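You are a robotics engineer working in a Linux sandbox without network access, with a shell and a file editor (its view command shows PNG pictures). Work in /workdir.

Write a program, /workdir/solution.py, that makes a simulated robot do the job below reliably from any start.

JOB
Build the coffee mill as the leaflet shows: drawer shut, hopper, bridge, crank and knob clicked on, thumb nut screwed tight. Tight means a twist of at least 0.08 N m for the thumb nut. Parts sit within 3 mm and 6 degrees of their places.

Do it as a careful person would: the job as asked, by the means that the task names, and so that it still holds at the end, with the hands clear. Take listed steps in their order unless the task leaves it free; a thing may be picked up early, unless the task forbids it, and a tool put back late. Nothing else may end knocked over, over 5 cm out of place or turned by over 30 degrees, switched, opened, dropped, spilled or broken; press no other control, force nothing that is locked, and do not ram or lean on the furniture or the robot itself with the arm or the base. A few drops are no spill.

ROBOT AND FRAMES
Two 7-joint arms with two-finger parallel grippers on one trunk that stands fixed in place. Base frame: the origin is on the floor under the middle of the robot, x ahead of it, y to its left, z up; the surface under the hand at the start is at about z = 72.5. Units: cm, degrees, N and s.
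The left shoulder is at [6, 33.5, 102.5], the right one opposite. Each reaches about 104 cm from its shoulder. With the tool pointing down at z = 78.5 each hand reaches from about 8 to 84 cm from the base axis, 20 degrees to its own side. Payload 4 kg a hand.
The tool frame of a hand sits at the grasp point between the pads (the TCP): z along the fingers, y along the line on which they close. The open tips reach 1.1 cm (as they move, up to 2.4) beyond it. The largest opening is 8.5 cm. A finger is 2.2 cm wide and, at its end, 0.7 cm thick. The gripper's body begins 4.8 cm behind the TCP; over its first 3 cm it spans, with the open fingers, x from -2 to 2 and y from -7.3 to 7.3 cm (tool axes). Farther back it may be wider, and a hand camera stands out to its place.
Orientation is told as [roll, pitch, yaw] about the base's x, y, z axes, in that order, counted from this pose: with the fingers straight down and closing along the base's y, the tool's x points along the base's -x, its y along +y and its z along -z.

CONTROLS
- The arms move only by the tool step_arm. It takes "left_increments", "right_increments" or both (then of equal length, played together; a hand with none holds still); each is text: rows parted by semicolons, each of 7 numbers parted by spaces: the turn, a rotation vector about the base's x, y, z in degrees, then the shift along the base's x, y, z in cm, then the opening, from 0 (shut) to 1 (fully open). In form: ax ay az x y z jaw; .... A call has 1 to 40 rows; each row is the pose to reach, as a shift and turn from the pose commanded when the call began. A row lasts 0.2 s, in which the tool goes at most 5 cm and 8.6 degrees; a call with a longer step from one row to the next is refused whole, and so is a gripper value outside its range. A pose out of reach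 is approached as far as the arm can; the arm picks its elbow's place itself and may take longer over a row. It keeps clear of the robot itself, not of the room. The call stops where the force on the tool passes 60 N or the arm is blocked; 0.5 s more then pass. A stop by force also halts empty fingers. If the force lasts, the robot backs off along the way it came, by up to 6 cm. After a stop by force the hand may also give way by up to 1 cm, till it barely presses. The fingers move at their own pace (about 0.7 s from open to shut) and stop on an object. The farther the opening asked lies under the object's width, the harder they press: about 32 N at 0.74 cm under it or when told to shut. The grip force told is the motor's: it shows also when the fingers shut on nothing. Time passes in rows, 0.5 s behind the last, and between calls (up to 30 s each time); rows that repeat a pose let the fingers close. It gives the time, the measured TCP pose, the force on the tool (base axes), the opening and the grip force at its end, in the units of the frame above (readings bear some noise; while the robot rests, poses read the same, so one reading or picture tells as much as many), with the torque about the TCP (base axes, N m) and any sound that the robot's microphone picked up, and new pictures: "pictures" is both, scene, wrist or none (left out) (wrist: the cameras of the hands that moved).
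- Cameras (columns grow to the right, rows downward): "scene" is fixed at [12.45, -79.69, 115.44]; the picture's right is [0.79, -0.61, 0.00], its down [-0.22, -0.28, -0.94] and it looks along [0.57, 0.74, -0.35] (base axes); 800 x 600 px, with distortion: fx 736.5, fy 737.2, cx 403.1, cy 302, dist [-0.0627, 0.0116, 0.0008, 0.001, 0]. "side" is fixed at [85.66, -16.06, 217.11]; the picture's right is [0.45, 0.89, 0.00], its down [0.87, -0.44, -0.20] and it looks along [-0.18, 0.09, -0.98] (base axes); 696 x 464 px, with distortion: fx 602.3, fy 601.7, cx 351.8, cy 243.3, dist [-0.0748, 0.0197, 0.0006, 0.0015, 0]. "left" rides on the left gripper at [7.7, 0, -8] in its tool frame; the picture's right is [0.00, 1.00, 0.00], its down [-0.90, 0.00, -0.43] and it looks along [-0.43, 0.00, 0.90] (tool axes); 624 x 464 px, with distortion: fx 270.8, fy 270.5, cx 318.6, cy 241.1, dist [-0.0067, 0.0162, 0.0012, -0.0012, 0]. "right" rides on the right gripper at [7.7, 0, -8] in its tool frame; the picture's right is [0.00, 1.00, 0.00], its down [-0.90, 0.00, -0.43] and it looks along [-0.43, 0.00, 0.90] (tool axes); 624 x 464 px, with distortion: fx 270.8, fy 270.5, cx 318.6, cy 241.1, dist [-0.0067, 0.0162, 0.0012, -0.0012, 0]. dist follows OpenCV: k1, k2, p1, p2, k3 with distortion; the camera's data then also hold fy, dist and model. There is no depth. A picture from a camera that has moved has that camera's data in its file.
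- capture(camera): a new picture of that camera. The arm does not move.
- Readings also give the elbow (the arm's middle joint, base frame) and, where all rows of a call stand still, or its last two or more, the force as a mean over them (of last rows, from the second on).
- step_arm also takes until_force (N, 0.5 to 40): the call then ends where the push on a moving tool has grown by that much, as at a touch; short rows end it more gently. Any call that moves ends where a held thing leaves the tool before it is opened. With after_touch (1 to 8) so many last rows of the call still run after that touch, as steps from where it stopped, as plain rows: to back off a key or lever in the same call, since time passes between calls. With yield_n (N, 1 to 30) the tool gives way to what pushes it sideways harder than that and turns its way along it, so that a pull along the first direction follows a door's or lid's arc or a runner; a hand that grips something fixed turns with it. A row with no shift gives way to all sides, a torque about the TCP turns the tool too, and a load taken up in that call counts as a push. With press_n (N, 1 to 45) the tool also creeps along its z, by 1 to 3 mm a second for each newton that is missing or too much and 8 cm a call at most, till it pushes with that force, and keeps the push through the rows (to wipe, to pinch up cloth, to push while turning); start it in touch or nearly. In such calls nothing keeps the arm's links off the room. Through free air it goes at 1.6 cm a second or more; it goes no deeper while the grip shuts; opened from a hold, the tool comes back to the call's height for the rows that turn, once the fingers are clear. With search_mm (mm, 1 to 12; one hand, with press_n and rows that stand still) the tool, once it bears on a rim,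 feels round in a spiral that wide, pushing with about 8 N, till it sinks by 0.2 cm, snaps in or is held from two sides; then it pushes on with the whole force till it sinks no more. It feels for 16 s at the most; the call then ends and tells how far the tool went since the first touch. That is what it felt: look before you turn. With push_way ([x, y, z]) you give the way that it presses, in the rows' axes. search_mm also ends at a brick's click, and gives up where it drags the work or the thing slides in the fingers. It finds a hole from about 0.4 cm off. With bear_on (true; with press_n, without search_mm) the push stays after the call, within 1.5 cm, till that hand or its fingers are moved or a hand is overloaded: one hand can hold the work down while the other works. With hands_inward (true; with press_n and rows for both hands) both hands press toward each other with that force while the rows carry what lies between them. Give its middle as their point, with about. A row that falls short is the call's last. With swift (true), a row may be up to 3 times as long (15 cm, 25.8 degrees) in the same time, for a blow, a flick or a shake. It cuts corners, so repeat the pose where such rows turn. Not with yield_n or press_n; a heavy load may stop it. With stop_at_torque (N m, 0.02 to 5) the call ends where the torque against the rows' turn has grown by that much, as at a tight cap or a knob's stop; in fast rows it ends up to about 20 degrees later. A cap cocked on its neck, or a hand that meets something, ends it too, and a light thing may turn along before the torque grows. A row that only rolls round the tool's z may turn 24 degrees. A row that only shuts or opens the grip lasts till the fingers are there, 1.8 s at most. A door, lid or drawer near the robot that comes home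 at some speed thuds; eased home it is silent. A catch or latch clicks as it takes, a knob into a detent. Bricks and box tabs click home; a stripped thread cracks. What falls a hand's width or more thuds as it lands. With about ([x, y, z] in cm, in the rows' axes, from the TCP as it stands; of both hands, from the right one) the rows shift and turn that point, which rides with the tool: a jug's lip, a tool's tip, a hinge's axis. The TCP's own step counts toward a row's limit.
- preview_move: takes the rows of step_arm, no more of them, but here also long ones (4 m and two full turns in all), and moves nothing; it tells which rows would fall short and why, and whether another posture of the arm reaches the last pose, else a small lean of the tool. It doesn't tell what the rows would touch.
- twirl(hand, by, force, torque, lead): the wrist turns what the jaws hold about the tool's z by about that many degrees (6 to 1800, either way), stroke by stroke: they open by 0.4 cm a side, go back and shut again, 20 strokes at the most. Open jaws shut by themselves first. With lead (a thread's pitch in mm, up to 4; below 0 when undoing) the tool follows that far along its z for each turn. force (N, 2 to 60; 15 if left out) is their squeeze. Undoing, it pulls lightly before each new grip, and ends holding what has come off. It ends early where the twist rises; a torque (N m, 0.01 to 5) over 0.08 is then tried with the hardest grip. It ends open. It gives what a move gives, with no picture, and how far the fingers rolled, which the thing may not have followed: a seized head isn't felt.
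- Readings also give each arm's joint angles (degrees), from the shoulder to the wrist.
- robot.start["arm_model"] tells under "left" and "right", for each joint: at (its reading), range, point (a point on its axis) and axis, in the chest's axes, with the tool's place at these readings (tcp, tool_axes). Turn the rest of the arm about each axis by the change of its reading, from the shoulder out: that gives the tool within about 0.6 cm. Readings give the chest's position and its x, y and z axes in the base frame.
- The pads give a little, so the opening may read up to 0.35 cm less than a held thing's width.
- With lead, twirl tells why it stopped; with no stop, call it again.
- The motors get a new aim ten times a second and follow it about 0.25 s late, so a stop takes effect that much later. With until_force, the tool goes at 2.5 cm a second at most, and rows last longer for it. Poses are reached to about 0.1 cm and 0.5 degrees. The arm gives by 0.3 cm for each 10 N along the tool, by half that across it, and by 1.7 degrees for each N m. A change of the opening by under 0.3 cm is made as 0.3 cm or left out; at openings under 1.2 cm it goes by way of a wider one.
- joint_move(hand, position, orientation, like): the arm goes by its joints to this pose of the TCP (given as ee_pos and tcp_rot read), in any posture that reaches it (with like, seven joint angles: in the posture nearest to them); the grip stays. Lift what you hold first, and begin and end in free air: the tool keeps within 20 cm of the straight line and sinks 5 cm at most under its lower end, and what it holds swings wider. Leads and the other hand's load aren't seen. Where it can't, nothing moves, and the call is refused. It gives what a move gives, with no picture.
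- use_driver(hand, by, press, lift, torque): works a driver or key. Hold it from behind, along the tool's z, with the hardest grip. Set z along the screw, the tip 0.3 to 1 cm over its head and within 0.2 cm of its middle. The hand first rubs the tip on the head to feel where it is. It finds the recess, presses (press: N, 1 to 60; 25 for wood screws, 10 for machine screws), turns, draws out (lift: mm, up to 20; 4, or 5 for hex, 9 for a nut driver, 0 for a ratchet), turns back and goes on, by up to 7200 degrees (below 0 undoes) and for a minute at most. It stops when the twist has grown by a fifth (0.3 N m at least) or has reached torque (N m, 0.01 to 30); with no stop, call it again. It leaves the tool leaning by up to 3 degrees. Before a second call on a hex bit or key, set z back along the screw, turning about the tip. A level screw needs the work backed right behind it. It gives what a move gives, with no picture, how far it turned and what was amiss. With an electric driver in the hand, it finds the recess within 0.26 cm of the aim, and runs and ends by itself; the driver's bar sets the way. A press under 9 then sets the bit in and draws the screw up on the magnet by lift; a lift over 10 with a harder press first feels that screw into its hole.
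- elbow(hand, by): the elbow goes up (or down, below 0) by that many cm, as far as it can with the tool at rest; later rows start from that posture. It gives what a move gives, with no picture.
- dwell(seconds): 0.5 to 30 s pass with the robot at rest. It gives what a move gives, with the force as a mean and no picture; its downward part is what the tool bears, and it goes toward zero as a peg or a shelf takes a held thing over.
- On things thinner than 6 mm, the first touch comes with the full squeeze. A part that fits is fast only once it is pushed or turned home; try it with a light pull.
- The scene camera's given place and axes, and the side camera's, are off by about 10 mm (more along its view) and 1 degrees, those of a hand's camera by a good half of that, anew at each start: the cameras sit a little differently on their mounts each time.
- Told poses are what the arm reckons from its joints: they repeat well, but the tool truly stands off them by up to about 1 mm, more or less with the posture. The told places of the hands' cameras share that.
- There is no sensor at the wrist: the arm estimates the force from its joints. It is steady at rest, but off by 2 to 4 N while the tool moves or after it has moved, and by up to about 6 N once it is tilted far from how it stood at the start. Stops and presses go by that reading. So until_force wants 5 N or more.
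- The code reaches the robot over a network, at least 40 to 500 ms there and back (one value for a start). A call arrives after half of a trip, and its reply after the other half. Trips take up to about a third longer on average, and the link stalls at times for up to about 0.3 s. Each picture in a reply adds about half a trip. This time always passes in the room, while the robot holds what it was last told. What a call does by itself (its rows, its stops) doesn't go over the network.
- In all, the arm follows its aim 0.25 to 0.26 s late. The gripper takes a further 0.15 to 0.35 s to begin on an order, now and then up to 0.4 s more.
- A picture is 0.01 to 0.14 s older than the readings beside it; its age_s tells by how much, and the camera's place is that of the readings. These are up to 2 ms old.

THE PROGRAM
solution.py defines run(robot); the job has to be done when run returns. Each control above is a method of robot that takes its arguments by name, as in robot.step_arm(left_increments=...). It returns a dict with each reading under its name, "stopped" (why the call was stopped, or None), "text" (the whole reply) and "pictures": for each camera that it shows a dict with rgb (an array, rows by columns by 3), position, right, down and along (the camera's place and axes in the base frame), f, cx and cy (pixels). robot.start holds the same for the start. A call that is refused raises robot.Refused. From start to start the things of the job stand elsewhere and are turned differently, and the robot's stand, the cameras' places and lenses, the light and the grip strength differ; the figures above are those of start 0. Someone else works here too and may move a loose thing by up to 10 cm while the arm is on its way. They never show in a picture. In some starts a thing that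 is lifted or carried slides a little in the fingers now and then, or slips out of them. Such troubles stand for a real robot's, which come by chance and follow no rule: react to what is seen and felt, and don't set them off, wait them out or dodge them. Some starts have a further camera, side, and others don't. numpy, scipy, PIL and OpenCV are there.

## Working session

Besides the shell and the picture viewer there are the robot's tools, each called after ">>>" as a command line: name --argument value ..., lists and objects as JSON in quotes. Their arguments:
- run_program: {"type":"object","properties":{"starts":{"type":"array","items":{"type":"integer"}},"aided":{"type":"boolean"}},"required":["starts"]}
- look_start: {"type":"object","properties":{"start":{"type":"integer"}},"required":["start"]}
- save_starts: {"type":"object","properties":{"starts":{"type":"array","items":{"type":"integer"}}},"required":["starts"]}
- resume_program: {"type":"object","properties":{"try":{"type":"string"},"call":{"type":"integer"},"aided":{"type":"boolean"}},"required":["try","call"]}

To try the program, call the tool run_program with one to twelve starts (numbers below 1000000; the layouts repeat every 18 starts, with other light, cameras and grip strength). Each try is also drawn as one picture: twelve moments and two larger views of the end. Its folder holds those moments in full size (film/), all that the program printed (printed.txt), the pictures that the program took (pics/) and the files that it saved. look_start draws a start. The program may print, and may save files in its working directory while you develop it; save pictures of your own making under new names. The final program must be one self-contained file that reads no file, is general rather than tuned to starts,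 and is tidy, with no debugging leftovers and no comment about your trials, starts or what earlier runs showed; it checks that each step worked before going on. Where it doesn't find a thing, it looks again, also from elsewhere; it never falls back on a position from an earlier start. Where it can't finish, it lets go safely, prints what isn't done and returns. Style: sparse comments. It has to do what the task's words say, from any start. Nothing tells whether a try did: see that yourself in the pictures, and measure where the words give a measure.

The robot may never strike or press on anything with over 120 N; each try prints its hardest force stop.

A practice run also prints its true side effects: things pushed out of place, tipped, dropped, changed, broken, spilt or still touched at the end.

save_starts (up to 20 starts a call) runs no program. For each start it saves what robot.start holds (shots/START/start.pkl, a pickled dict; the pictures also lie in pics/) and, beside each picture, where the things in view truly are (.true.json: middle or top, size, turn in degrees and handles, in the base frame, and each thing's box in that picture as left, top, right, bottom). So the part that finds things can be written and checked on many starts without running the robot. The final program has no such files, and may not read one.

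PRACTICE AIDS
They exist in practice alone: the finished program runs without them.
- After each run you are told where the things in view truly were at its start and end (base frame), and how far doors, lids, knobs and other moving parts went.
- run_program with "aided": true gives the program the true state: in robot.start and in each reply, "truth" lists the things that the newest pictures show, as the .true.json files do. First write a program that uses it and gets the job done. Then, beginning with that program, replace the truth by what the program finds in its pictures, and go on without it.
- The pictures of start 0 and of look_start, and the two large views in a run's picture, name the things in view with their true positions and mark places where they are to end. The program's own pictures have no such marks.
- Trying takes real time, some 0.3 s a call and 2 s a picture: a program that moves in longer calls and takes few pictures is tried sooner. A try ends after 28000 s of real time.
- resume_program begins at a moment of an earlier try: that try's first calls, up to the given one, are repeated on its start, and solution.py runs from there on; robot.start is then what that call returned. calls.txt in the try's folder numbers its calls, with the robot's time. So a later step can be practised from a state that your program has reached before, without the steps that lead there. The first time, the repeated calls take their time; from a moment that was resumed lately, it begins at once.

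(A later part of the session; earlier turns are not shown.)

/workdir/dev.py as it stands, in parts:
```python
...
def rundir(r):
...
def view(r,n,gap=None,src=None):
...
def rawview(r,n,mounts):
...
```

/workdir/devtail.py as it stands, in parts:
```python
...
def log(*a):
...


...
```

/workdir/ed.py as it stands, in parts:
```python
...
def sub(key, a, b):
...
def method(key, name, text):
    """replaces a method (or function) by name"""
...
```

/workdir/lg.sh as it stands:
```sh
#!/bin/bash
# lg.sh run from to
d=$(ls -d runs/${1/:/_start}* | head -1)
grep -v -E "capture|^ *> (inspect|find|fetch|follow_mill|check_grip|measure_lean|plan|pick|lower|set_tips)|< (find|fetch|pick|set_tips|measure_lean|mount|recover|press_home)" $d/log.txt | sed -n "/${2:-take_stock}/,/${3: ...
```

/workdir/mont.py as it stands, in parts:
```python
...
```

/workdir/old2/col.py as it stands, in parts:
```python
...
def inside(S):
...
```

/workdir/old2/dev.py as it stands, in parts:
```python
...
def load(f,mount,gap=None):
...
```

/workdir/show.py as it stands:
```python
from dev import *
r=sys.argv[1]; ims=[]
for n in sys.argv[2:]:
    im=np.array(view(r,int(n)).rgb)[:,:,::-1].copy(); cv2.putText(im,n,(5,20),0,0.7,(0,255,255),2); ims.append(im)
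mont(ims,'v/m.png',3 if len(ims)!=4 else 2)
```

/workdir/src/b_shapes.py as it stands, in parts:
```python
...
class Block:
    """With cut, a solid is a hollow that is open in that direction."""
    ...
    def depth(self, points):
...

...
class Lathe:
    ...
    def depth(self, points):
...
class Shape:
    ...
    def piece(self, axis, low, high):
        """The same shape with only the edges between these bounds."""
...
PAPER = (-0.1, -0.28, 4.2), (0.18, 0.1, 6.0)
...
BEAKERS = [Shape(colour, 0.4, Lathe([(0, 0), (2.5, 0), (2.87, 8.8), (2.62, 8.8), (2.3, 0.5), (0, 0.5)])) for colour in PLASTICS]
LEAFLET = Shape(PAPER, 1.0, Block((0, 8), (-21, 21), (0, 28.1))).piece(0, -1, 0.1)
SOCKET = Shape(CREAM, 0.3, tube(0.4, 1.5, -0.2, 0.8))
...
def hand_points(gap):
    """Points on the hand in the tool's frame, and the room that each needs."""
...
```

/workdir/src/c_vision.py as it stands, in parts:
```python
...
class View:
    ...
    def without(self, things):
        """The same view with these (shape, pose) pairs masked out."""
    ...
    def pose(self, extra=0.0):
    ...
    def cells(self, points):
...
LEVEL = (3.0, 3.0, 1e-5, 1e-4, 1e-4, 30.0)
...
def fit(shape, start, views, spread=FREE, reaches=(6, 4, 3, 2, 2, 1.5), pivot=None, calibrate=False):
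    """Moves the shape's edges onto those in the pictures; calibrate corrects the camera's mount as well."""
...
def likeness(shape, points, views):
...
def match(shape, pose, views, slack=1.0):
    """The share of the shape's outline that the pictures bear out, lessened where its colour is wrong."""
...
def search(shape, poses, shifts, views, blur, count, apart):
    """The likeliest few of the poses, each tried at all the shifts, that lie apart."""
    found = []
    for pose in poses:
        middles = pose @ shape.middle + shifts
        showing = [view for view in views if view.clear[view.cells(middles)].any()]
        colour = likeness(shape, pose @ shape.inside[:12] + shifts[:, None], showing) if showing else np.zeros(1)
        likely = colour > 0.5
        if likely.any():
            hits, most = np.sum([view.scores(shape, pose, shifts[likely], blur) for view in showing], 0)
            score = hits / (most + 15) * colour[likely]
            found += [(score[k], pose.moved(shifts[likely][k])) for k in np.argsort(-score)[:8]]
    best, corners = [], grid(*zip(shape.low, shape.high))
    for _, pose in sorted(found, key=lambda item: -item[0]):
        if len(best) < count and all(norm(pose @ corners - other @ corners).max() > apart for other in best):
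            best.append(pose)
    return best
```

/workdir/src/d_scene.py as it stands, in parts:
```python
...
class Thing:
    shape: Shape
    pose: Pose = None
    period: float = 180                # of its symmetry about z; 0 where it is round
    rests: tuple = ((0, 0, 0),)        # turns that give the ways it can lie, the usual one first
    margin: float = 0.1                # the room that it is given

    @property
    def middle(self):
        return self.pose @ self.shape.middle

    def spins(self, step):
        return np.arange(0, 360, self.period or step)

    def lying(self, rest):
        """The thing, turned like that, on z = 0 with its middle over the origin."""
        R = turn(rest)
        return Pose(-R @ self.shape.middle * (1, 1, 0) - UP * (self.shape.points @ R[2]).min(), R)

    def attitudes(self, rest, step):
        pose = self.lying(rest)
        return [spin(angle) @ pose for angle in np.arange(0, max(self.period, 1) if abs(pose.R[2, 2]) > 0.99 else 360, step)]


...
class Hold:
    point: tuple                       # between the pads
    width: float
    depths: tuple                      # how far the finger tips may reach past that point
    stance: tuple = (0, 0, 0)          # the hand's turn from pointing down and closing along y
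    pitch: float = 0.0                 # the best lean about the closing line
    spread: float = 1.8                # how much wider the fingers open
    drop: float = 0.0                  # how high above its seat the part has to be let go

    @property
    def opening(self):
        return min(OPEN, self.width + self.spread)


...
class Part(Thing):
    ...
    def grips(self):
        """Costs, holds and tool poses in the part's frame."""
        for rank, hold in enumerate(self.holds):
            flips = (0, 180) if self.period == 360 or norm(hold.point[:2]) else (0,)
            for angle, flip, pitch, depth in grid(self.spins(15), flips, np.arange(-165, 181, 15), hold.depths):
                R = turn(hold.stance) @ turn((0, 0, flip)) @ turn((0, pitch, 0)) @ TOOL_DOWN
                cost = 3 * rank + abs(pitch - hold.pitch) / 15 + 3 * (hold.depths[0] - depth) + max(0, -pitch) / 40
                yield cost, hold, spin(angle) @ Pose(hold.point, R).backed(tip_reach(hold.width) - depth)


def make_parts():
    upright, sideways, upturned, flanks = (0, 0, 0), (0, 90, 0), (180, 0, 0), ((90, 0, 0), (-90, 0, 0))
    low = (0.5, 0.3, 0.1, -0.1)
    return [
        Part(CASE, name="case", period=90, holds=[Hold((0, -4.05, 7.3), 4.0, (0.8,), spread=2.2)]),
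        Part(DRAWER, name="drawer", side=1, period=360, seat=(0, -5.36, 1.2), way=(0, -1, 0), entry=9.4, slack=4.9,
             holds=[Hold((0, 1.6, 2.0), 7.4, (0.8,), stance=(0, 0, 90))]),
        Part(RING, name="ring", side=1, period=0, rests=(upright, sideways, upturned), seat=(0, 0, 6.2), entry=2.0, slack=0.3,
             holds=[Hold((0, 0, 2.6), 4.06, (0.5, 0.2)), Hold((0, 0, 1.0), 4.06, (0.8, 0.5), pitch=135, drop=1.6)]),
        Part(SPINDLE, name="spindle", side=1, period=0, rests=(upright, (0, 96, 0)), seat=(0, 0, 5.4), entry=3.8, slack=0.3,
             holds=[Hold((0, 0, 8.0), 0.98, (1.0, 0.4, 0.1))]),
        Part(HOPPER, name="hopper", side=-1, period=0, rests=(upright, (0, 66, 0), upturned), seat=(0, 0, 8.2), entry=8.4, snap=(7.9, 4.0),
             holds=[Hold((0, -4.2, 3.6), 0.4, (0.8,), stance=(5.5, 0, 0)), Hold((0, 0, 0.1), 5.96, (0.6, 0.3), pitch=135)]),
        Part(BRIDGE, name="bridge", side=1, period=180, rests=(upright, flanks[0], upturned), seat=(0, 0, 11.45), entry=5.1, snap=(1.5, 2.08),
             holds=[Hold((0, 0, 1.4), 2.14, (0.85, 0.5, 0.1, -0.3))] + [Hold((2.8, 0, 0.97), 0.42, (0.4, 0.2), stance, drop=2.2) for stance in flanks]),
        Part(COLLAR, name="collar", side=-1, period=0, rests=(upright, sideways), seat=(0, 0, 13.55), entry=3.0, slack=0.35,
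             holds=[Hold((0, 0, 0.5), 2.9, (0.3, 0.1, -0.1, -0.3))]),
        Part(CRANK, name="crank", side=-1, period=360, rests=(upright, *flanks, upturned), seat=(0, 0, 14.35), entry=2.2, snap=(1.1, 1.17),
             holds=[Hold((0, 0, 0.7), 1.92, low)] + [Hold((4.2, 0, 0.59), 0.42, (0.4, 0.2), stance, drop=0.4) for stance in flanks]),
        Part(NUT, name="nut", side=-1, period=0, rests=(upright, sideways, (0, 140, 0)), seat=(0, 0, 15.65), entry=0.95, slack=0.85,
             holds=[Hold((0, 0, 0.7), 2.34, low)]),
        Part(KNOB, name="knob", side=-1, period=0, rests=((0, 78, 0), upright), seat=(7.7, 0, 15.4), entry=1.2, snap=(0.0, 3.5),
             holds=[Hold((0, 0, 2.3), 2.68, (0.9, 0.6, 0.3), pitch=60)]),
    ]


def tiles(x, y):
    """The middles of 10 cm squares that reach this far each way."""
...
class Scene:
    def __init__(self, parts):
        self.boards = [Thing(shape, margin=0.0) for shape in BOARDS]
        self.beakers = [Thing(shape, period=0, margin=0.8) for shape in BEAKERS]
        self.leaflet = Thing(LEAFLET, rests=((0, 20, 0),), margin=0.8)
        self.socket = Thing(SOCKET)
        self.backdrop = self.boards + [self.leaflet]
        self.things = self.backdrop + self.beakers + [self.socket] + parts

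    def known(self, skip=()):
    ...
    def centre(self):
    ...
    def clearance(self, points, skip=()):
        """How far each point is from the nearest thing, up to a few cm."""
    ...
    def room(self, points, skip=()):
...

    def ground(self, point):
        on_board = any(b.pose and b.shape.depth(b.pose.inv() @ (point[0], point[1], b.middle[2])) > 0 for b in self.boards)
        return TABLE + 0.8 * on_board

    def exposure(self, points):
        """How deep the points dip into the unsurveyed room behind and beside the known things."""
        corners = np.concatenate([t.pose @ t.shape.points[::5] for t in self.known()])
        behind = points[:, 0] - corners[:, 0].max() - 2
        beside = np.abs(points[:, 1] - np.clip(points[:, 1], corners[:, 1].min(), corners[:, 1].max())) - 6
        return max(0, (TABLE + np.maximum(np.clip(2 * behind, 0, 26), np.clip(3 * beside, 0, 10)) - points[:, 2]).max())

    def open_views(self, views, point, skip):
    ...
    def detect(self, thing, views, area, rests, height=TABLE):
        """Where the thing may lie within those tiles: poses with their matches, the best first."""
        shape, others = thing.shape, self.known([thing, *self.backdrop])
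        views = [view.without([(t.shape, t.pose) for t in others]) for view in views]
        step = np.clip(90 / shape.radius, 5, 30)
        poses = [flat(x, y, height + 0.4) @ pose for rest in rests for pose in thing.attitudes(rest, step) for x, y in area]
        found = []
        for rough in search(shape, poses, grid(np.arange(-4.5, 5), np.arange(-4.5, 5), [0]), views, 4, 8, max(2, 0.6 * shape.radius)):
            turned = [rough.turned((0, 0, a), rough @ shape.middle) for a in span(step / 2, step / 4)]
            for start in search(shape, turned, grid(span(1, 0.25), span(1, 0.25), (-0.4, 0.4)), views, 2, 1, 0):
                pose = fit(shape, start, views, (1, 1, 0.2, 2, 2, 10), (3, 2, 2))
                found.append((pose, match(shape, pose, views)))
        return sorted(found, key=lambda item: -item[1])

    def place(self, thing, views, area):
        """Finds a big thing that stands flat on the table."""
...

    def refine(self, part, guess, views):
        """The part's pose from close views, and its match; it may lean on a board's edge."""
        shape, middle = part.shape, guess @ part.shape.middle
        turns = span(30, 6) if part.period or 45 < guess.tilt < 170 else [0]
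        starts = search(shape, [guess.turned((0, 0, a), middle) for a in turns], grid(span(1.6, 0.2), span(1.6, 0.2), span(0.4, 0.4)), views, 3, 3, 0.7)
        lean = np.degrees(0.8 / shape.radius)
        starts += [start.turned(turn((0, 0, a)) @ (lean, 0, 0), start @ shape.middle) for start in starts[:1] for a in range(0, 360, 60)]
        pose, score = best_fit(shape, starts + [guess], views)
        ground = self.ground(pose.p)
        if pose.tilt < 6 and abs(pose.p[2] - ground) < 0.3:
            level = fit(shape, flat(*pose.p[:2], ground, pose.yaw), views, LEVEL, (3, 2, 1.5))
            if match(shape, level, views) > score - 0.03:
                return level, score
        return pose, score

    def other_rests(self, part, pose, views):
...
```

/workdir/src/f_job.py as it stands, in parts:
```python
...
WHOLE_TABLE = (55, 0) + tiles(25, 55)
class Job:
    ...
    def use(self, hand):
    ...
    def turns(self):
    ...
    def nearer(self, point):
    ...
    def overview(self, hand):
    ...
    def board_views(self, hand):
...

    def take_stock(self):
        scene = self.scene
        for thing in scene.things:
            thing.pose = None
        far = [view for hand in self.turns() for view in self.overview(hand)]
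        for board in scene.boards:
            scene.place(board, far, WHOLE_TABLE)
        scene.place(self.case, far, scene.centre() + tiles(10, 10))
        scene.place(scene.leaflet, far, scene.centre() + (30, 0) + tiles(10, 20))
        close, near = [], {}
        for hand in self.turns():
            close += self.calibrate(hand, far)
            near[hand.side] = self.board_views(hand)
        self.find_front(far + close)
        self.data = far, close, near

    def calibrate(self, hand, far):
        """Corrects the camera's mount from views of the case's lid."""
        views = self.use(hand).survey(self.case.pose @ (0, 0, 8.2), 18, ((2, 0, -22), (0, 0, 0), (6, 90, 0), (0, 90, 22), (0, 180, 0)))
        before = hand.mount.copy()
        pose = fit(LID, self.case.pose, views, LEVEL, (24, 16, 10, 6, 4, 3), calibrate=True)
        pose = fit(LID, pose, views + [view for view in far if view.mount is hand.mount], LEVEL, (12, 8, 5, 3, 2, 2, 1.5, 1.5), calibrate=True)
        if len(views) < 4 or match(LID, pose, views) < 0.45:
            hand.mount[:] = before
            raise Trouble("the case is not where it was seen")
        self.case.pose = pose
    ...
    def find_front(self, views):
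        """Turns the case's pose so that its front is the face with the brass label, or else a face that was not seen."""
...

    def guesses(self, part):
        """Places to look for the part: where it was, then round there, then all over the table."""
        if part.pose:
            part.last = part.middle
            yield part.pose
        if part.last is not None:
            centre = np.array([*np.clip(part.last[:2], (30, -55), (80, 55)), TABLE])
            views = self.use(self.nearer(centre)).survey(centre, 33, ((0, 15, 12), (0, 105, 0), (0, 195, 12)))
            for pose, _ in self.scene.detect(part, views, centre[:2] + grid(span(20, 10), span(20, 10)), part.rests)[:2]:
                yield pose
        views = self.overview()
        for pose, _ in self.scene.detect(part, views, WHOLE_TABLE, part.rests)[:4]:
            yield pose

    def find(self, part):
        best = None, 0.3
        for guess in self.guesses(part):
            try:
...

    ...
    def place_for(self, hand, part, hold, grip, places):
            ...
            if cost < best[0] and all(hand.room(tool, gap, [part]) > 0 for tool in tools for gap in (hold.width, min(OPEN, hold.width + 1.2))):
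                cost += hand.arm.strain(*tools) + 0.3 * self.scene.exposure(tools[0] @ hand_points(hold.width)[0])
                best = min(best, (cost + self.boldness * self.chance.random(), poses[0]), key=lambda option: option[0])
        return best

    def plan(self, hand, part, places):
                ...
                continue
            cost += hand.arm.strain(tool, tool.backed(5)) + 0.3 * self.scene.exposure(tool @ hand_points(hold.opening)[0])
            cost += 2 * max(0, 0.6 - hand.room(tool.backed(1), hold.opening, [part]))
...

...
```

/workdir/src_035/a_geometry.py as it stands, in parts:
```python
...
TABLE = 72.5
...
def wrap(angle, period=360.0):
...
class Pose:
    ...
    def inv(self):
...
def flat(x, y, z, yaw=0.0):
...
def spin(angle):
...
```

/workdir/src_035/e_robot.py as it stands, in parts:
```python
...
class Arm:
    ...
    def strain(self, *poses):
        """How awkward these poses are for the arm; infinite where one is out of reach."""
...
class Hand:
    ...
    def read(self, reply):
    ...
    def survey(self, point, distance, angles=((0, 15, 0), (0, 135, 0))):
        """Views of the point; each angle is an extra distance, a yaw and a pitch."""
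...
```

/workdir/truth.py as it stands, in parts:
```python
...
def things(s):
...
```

View /workdir/v/m.png

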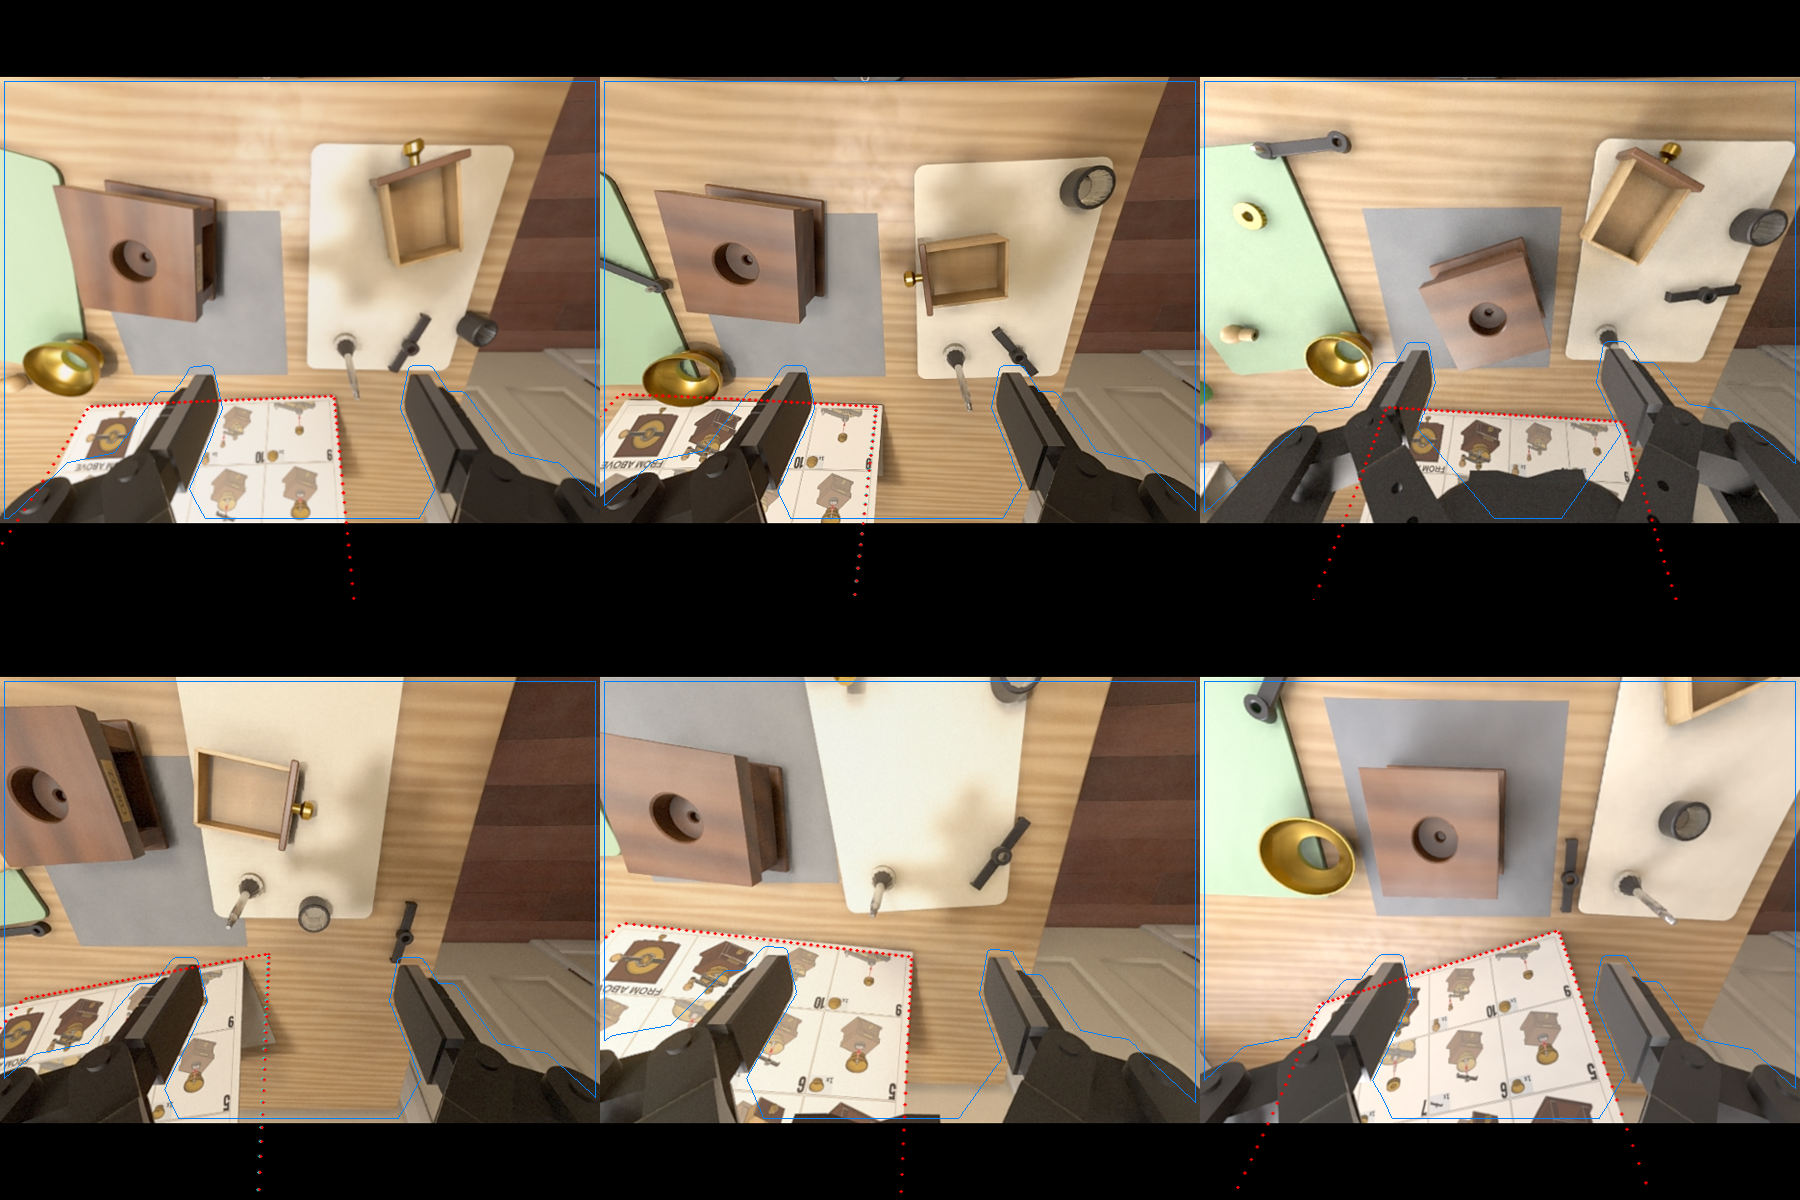

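```bash
cd /workdir; python - <<'EOF'
from ed import *
sub('b','LEAFLET = Shape(PAPER, 1.0, Block((0, 8), (-21, 21), (0, 28.1))).piece(0, -1, 0.1)','LEAFLET = Shape(PAPER, 1.0, Block((0, 0.3), (-21, 21), (0, 28.1)))')
sub('d','''    margin: float = 0.1                # the room that it is given
''','''    margin: float = 0.1                # the room that it is given
    slew: float = 180                  # how far it may be turned from facing the robot
''')
sub('d','''        return [spin(angle) @ pose for angle in np.arange(0, max(self.period, 1) if abs(pose.R[2, 2]) > 0.99 else 360, step)]''',
'''        angles = np.arange(0, max(self.period, 1) if abs(pose.R[2, 2]) > 0.99 else 360, step)
        return [spin(angle) @ pose for angle in angles if abs(wrap(angle)) <= self.slew]''')
sub('d','rests=((0, 20, 0),), margin=0.8)','rests=((0, 20, 0),), margin=0.8, slew=35)')
method('f','take_stock','''
    def take_stock(self):
        scene = self.scene
        for thing in scene.things:
            thing.pose = None
        far = [view for hand in self.turns() for view in self.overview(hand)]
        for board in scene.boards:
            scene.place(board, far, WHOLE_TABLE)
        scene.place(self.case, far, scene.centre() + tiles(10, 10))
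        scene.place(scene.leaflet, far, scene.centre() + (30, 0) + tiles(10, 20))
        close, near = [], {}
        for hand in self.turns():
            close += self.calibrate(hand, far)
            near[hand.side] = self.board_views(hand)
        self.find_front(far + close)
        for thing in scene.backdrop:
            thing.pose = fit(thing.shape, thing.pose, far + near[1] + near[-1], LEVEL, (12, 8, 5, 3, 2))
        for beaker in scene.beakers:
            beaker.pose = scene.spot(beaker, near[-1], scene.boards[1].middle[:2] + (20, -25) + tiles(20, 10))
        for part in sorted(self.parts[1:], key=lambda p: -p.shape.radius):
            area = scene.boards[part.side < 0].middle[:2] + tiles(20, 20)
            part.pose = scene.spot(part, near[part.side], area, TABLE + 0.5 * (part is self.spindle))
            if part is self.spindle and part.pose:
                scene.socket.pose = flat(*part.pose.p[:2], TABLE + 1.0)
''')
sub('d','''    def refine(self, part, guess, views):''','''    def spot(self, thing, views, area, height=TABLE):
        """The thing's pose if it lies there in its usual way, else None."""
        return next((pose for pose, score in self.detect(thing, views, area, thing.rests[:1], height) if score > 0.25), None)

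    def refine(self, part, guess, views):''')
EOF
cat > t4.py <<'EOF'
from dev import *
import re
for r in sys.argv[1:]:
    L=open(rundir(r)+'/log.txt').read().split('> calibrate')[0]
    vs=[rawview(r,int(n),[np.zeros(6)]*2) for n in re.findall(r'#(\d+) capture',L)[:8]]
    T={}
    for f in sorted(glob.glob(rundir(r)+'/p0[0-5]*.pkl')):
        for t in pickle.load(open(f,'rb'))['truth'] or []: T[t['name']]=t
    sc=Scene([]); t0=time.time()
    c=np.mean([T[n]['centre'][:2] for n in ('cream prep board','green prep board')],0)
    f=sc.detect(sc.leaflet,vs,c+(30,0)+tiles(10,20),sc.leaflet.rests); t=T.get('coffee mill leaflet')
    print(r,[((flat(*p.p,p.yaw)@(9.65,0,0))[:2],round(p.yaw-90),round(float(s),2)) for p,s in f[:2]],t and (t['centre'],t['yaw'],t['centre'][:2]-c),round(time.time()-t0,1))
EOF
OMP_NUM_THREADS=1 python t4.py 36:72 36:73 36:74 35:54 35:55 35:56 35:57 35:58 35:59 34 33 | sed 's/array//g'; sed -i 's/np.array(view(r,int(n)).rgb)/np.array(rawview(r,int(n),[np.zeros(6)]*2).rgb)/' show.py
```

```text
36:72 [(([92.28, 12.84]), -81, 0.38), (([92.19, -2.45]), -79, 0.35)] ([94.1, -4.3, 85.8], -87.0, ([31.9, -0.8])) 2.1
36:73 [(([93.48,  7.61]), -81, 0.34), (([86.05, 15.53]), -122, 0.14)] ([93.9, -13.6, 85.8], -92.0, ([29.3, -9.7])) 1.5
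36:74 [(([93.42, -1.41]), -91, 0.23), (([93.19, 22.3 ]), -89, 0.2)] ([99.2, 11.2, 85.8], -95.0, ([36.  ,  6.55])) 1.8
35:54 [(([92.2 , 14.16]), -80, 0.28), (([91.32, -1.18]), -80, 0.26)] ([94.1, -4.3, 85.8], -87.0, ([31.9, -0.8])) 2.0
35:55 [(([ 93.51, -11.59]), -82, 0.36), (([93.59,  6.37]), -82, 0.32)] ([93.9, -13.6, 85.8], -92.0, ([29.3, -9.7])) 1.6
35:56 [(([93.17, 23.79]), -80, 0.17), (([90.28, 15.13]), -53, 0.15)] ([99.2, 11.2, 85.8], -95.0, ([36.  ,  6.55])) 1.8
35:57 [(([ 90.21, -18.75]), -78, 0.35), (([87.31,  0.94]), -83, 0.32)] ([90.9, -15.6, 85.8], -77.0, ([35.55, -2.7 ])) 1.7
35:58 [(([83.25, -8.52]), -98, 0.52), (([84.  , 12.29]), -98, 0.37)] ([82.5, -8.3, 85.8], -96.0, ([32.95,  1.65])) 2.8
35:59 [(([87.53,  3.12]), -70, 0.66), (([79.58, -1.84]), -96, 0.33)] ([87.7, 3.5, 85.8], -70.0, ([35.1 , -2.45])) 2.7
34 [(([85.28,  6.89]), -91, 0.33), (([86.71, 21.75]), -92, 0.29)] ([87.0, 5.9, 85.8], -90.0, ([29.3 ,  8.55])) 1.7Traceback (most recent call last):
  File "/workdir/t4.py", line 10, in <module>
    c=np.mean([T[n]['centre'][:2] for n in ('cream prep board','green prep board')],0)
               ~^^^
KeyError: 'cream prep board'
```

```bash
cd /workdir; python - <<'EOF'
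from ed import *
sub('c','''        middles = pose @ shape.middle + shifts
        showing = [view for view in views if view.clear[view.cells(middles)].any()]
        colour = likeness(shape, pose @ shape.inside[:12] + shifts[:, None], showing) if showing else np.zeros(1)
''','''        probes = pose @ shape.inside[:12] + shifts[:, None]
        showing = [view for view in views if view.clear[view.cells(probes[::5])].any()]
        colour = likeness(shape, probes, showing) if showing else np.zeros(1)
''')
sub('d','np.clip(90 / shape.radius, 5, 30)','min(75 / shape.radius, 30)')
EOF
OMP_NUM_THREADS=1 python t4.py 36:72 36:73 36:74 35:54 35:55 35:56 35:57 35:58 35:59 34 | sed 's/array//g'
```

```text
36:72 [(([95.02, -4.6 ]), -87, 0.65), (([92.58, 17.14]), -85, 0.46)] ([94.1, -4.3, 85.8], -87.0, ([31.9, -0.8])) 5.1
36:73 [(([ 95.17, -14.55]), -92, 0.54), (([95.63,  5.71]), -98, 0.45)] ([93.9, -13.6, 85.8], -92.0, ([29.3, -9.7])) 4.7
36:74 [(([99.75, 10.68]), -95, 0.67), (([101.11,  27.25]), -94, 0.48)] ([99.2, 11.2, 85.8], -95.0, ([36.  ,  6.55])) 4.7
35:54 [(([95.02, -4.46]), -83, 0.55), (([94.69, 15.27]), -90, 0.47)] ([94.1, -4.3, 85.8], -87.0, ([31.9, -0.8])) 4.9
35:55 [(([ 95.47, -13.83]), -92, 0.55), (([96.03,  6.42]), -97, 0.46)] ([93.9, -13.6, 85.8], -92.0, ([29.3, -9.7])) 4.9
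35:56 [(([99.3 , 12.41]), -92, 0.36), (([97.66, -2.29]), -98, 0.23)] ([99.2, 11.2, 85.8], -95.0, ([36.  ,  6.55])) 4.6
35:57 [(([ 90.9 , -16.18]), -78, 0.6), (([105.22, -19.39]), -79, 0.43)] ([90.9, -15.6, 85.8], -77.0, ([35.55, -2.7 ])) 5.1
35:58 [(([82.76, -8.26]), -96, 0.61), (([84.69, 12.6 ]), -95, 0.49)] ([82.5, -8.3, 85.8], -96.0, ([32.95,  1.65])) 5.4
35:59 [(([87.65,  3.26]), -70, 0.64), (([ 91.23, -15.88]), -81, 0.36)] ([87.7, 3.5, 85.8], -70.0, ([35.1 , -2.45])) 5.6
34 [(([86.21,  6.03]), -88, 0.43), (([99.85, 18.1 ]), -92, 0.3)] ([87.0, 5.9, 85.8], -90.0, ([29.3 ,  8.55])) 5.2
```

```bash
cd /workdir; python - <<'EOF'
from ed import *
# ---- scene
sub('d','''    spread: float = 1.8                # how much wider the fingers open
''','''    spread: float = 1.8                # how much wider the fingers open
    flip: float = 0.0                  # the cost of turning the camera to the other side
''')
sub('d','''+ max(0, -pitch) / 40
''','''+ max(0, -pitch) / 40 + hold.flip * (flip > 0)
''')
sub('d','''entry=9.4, slack=4.9,
             holds=[Hold((0, 1.6, 2.0), 7.4, (0.8,), stance=(0, 0, 90))]),''','''entry=9.6, slack=6.5,
             holds=[Hold((0, 1.6, 2.0), 7.4, (0.8,), stance=(0, 0, -90), flip=2.5)]),''')
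sub('d','''        self.backdrop = self.boards + [self.leaflet]
''','''        self.backdrop, self.supports = self.boards + [self.leaflet], self.boards + parts[:1]
''')
method('d','ground','''
    def ground(self, point):
        """The height of the table, the board or the lid under the point."""
        tops = [(TABLE + t.shape.high[2], t) for t in self.supports if t.pose]
        return max([TABLE] + [z for z, t in tops if z < point[2] + 1 and t.shape.depth(t.pose.inv() @ (*point[:2], z - 0.4)) > 0])

    def footing(self, part, pose):
        """One where the pose rests on something, less where it floats or cuts into things."""
        gap = self.room(pose @ part.shape.points[::2], [part, self.socket]).min()
        return 0.6 + 0.4 * np.exp(-2 * max(0, abs(gap) - 0.35) ** 2)
''')
import re
p='/workdir/src/d_scene.py'; s=open(p).read()
s=re.sub(r'    def exposure\(self.*?\n\n','',s,flags=re.S,count=1); open(p,'w').write(s)
sub('d','''        shape, others = thing.shape, self.known([thing, *self.backdrop])
        views = [view.without([(t.shape, t.pose) for t in others]) for view in views]
''','''        shape, others = thing.shape, self.known([thing, *self.backdrop])
        views = [view.without([(t.shape, t.pose) for t in others if (t.pose @ t.shape.points)[:, 2].max() > height + 0.6]) for view in views]
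''')
sub('d','''                found.append((pose, match(shape, pose, views)))
''','''                if self.clearance(pose @ shape.middle[None], [thing, self.socket, *self.boards]) > -0.6:
                    found.append((pose, match(shape, pose, views)))
''')
sub('d','''                return level, score
        return pose, score
''','''                return level, score
        return pose, score * self.footing(part, pose)
''')
# ---- job
sub('f','''        scene.place(scene.leaflet, far, scene.centre() + (30, 0) + tiles(10, 20))
        close''','''        close''')
sub('f','''        for thing in scene.backdrop:
            thing.pose = fit(thing.shape, thing.pose, far + near[1] + near[-1], LEVEL, (12, 8, 5, 3, 2))
''','''        scene.place(scene.leaflet, far + near[1] + near[-1], scene.centre() + (35, 0) + tiles(15, 20))
        for thing in scene.backdrop:
            thing.pose = fit(thing.shape, thing.pose, far + near[1] + near[-1], LEVEL, (12, 8, 5, 3, 2))
''')
method('f','guesses','''
    def guesses(self, part):
        """Places to look for the part: where it was, then round there and on the lid, then all over the table."""
        def likeliest(views, area, count):
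            found = self.scene.detect(part, views, area, part.rests)
            found += self.scene.detect(part, views, self.case.pose.p[:2] + tiles(5, 5), part.rests, TABLE + 7.8)
            return [pose for pose, _ in sorted(found, key=lambda item: -item[1])[:count]]

        if part.pose:
            part.last = part.middle
            yield part.pose
        if part.last is not None:
            centre = np.array([*np.clip(part.last[:2], (30, -55), (80, 55)), TABLE])
            views = self.use(self.nearer(centre)).survey(centre, 30, ((0, 15, 12), (0, 105, 0), (0, 195, 12)))
            yield from likeliest(views, centre[:2] + tiles(20, 20), 2)
        yield from likeliest([view for hand in self.turns() for view in self.overview(hand) + self.board_views(hand)], WHOLE_TABLE, 4)
''')
sub('f','best = None, 0.3\n','best = None, 0.35\n')
sub('f','''                cost += hand.arm.strain(*tools) + 0.3 * self.scene.exposure(tools[0] @ hand_points(hold.width)[0])
''','''                cost += hand.arm.strain(*tools)
''')
sub('f',''' + 0.3 * self.scene.exposure(tool @ hand_points(hold.opening)[0])''','')
EOF
grep -n "exposure" src/*; sed -n '/def ranked/,/def bench_cost/p' src/f_job.py | head -5; ./lg.sh 035:56 "STATE ring" "STATE spindle" 170 | head -60
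```

```text
    def ranked(self, options):
        return sorted(options, key=lambda option: option[0] + self.boldness * self.chance.random())

    def place_for(self, hand, part, hold, grip, places):
        """The easiest of the places for that grip, with its cost. A place is a cost and the part's poses on the way there."""
STATE ring at call 98
> mount ring
 #99 left 10 [56.85 41.64 82.6] [-0.4 -0.1 15.1] F [-1.4 0.1 0.1] gap 8.52 
 #101 left 16 [56.84 41.59 82.61] [0.2 0.4 135.0] F [0.7 3.3 -1.3] gap 8.52 
 best_fit <56.80 41.72 73.23 y-0.8 t0.8> 0.74
 < inspect [<56.77 41.72 73.30 y-1.1 t0.0> 0.74] pose <56.88 41.64 72.98 y-8.3 t1.1>
 < plan [left ring H4.06 <0.00 0.00 4.34 y0.0 t180.0> <62.06 2.97 79.00 y50.0 t0.0>] pose <56.77 41.72 73.30 y-1.1 t0.0>
 #103 left 1 [56.84 41.59 82.59] [0.3 0.4 134.9] F [0.7 3.4 -1.3] gap 5.85 
 #104 left 17 [56.8 41.65 82.56] [-0.2 0.0 13.9] F [-0.7 0.2 -1.8] gap 5.85 
 #106 left 7 [('uf' 8)] [56.75 41.66 77.51] [-0.2 0.0 14.0] F [-1.6 1.1 -0.9] gap 5.85 
 #107 left 1 [56.78 41.65 77.55] [0.2 0.0 13.6] F [0.1 0.4 -0.6] gap 4.11 
 #108 left 3 [56.74 41.64 79.11] [0.1 0.0 13.6] F [0.1 1.3 -1.7] gap 4.11 
 > insert left ring 140.00
 #109 left 14 [62.03 11.88 86.41] [0.0 0.0 64.8] F [1.2 -0.2 -1.2] gap 4.11 
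 #111 left 5 [62.04 2.95 86.43] [0.1 0.0 64.9] F [-1.1 0.9 -0.9] gap 4.11 
 best_fit <0.05 0.02 -4.48 y-15.0 t1.1> 0.63
 < check_grip CG ring moved [-0.02 0.02 0.14] turned [0.05 -1.07 0.0] ERR [0.04 0.14 -0.12] tilt 1/0 NOM [0.04 0.11 0.02] tilt 0/0
 < follow_mill 0.02 case <62.07 2.97 72.50 y-89.9 t0.0>
 #113 left 2 [62.19 2.93 85.54] [0.2 1.0 64.9] F [0.9 -0.1 -1.2] gap 4.11 
 #114 left 14 [('uf' 7)] [62.13 2.91 84.52] [0.3 1.0 64.9] F [-1.7 0.1 -2.6] gap 4.11 STOP stopped in row 9 (left hand): the force on the tool changed by as much as was a
 #115 left 3 [('press_n' 9) ('search_mm' 4) ('push_way' [0 0 -1])] [61.16 2.92 82.92] [0.0 1.0 65.8] F [-1.5 -0.4 6.4] gap 4.11 the left tool went since the first touch: 
 < lower True pose <56.77 41.72 73.30 y-1.1 t0.0>
 #116 left 1 [61.16 2.92 82.92] [0.0 1.0 65.8] F [-0.1 -0.1 -0.6] gap 5.28 
 #117 left 2 [61.1 3.17 84.36] [0.0 1.0 65.8] F [-1.1 -1.2 -0.4] gap 5.28 
 < insert pose <61.14 2.97 78.52 y50.8 t0.1>
 > measure left ring
 #118 left 1 [61.13 3.12 84.37] [0.0 1.0 65.8] F [-1.2 -1.2 0.2] gap 8.49 
 #119 left 8 [61.54 2.96 90.24] [0.3 0.1 15.1] F [-0.4 1.4 0.9] gap 8.49 
 #121 left 14 [62.29 2.51 90.73] [0.0 0.1 114.9] F [-1.2 2.0 1.4] gap 8.49 
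 < follow_mill 0.10 case <62.07 2.93 72.50 y-89.5 t0.0>
 best_fit <61.87 3.00 78.20 y-88.6 t0.0> 0.24
 < measure inf pose <61.87 3.00 78.20 y-88.6 t0.0> seat <62.07 2.93 78.70 y-89.5 t0.0> ERR [0.77 0.2 -0.5] tilt 0/0
! mount: the ring is not in its place
> recover
> mount ring
 #123 left 5 [61.6 1.17 98.26] [-4.6 14.2 134.2] F [-0.8 0.3 -2.3] gap 8.49 
 #125 left 17 [56.52 1.3 97.43] [-0.1 0.1 15.0] F [-0.4 -0.7 0.6] gap 8.49 
 < follow_mill 0.84 case <61.24 2.95 72.50 y-89.5 t0.0>
 #127 left 4 [61.89 2.95 87.75] [0.4 -0.2 15.1] F [-0.3 0.9 0.7] gap 8.49 
 #129 left 16 [61.87 2.86 87.8] [0.0 0.2 134.8] F [-0.6 0.9 -1.2] gap 8.49 
 best_fit <61.18 2.94 78.65 y-103.5 t0.5> 0.49
 < inspect [<61.18 2.94 78.65 y-103.5 t0.5> 0.49] pose <61.87 3.00 78.20 y-88.6 t0.0>
 < plan [left ring H4.06 <0.00 0.00 4.64 y0.0 t180.0> <61.24 2.95 79.00 y-9.5 t0.0>] pose <61.18 2.94 78.65 y-103.5 t0.5>
 #131 left 1 [61.88 2.89 87.77] [0.0 0.2 134.8] F [-0.6 1.0 -1.2] gap 5.88 
 #132 left 20 [61.24 2.82 88.25] [0.3 0.3 -13.6] F [0.6 0.2 -0.3] gap 5.88 
 #134 left 7 [('uf' 8)] [61.17 2.85 83.23] [0.7 0.2 -13.6] F [0.9 -0.1 -0.4] gap 5.88 
 #135 left 1 [61.17 2.84 83.23] [0.7 0.2 -13.6] F [1.0 0.4 -0.2] gap 3.99 
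 #136 left 5 [61.12 2.86 86.69] [0.7 0.2 -13.6] F [-0.2 -0.6 -0.5] gap 3.99 
 > insert left ring 80.00
 #137 left 13 [61.16 11.9 86.75] [0.0 -0.1 80.3] F [0.3 -0.2 -0.9] gap 3.99 
 #139 left 5 [61.24 2.89 86.75] [0.1 0.0 80.7] F [0.2 -1.8 -1.0] gap 3.99 
 best_fit <0.06 0.01 -4.78 y-90.0 t1.3> 0.63
 < check_grip CG ring moved [-0.03 0.01 0.15] turned [0.08 -1.16 0.0] ERR [0.05 0.17 -0.16] tilt 1/1 NOM [0.05 0.14 -0.01] tilt 0/1
 < follow_mill 0.09 case <61.21 2.93 72.50 y-89.5 t0.0>
 #141 left 2 [61.27 2.9 85.87] [0.1 1.4 80.4] F [-1.4 2.9 -0.9] gap 3.99 
 #142 left 14 [('uf' 7)] [61.24 2.94 83.27] [0.1 1.3 80.4] F [1.6 0.2 0.3] gap 3.99 
 < lower True pose <61.18 2.94 78.65 y-103.5 t0.5>
 #143 left 1 [61.25 2.94 83.31] [0.1 1.3 80.4] F [1.5 0.1 1.8] gap 5.28 
 #144 left 1 [61.27 2.9 84.84] [0.1 1.4 80.4] F [0.2 1.2 -0.8] gap 5.28 
 < insert pose <61.22 2.95 78.54 y-9.6 t0.1>
```

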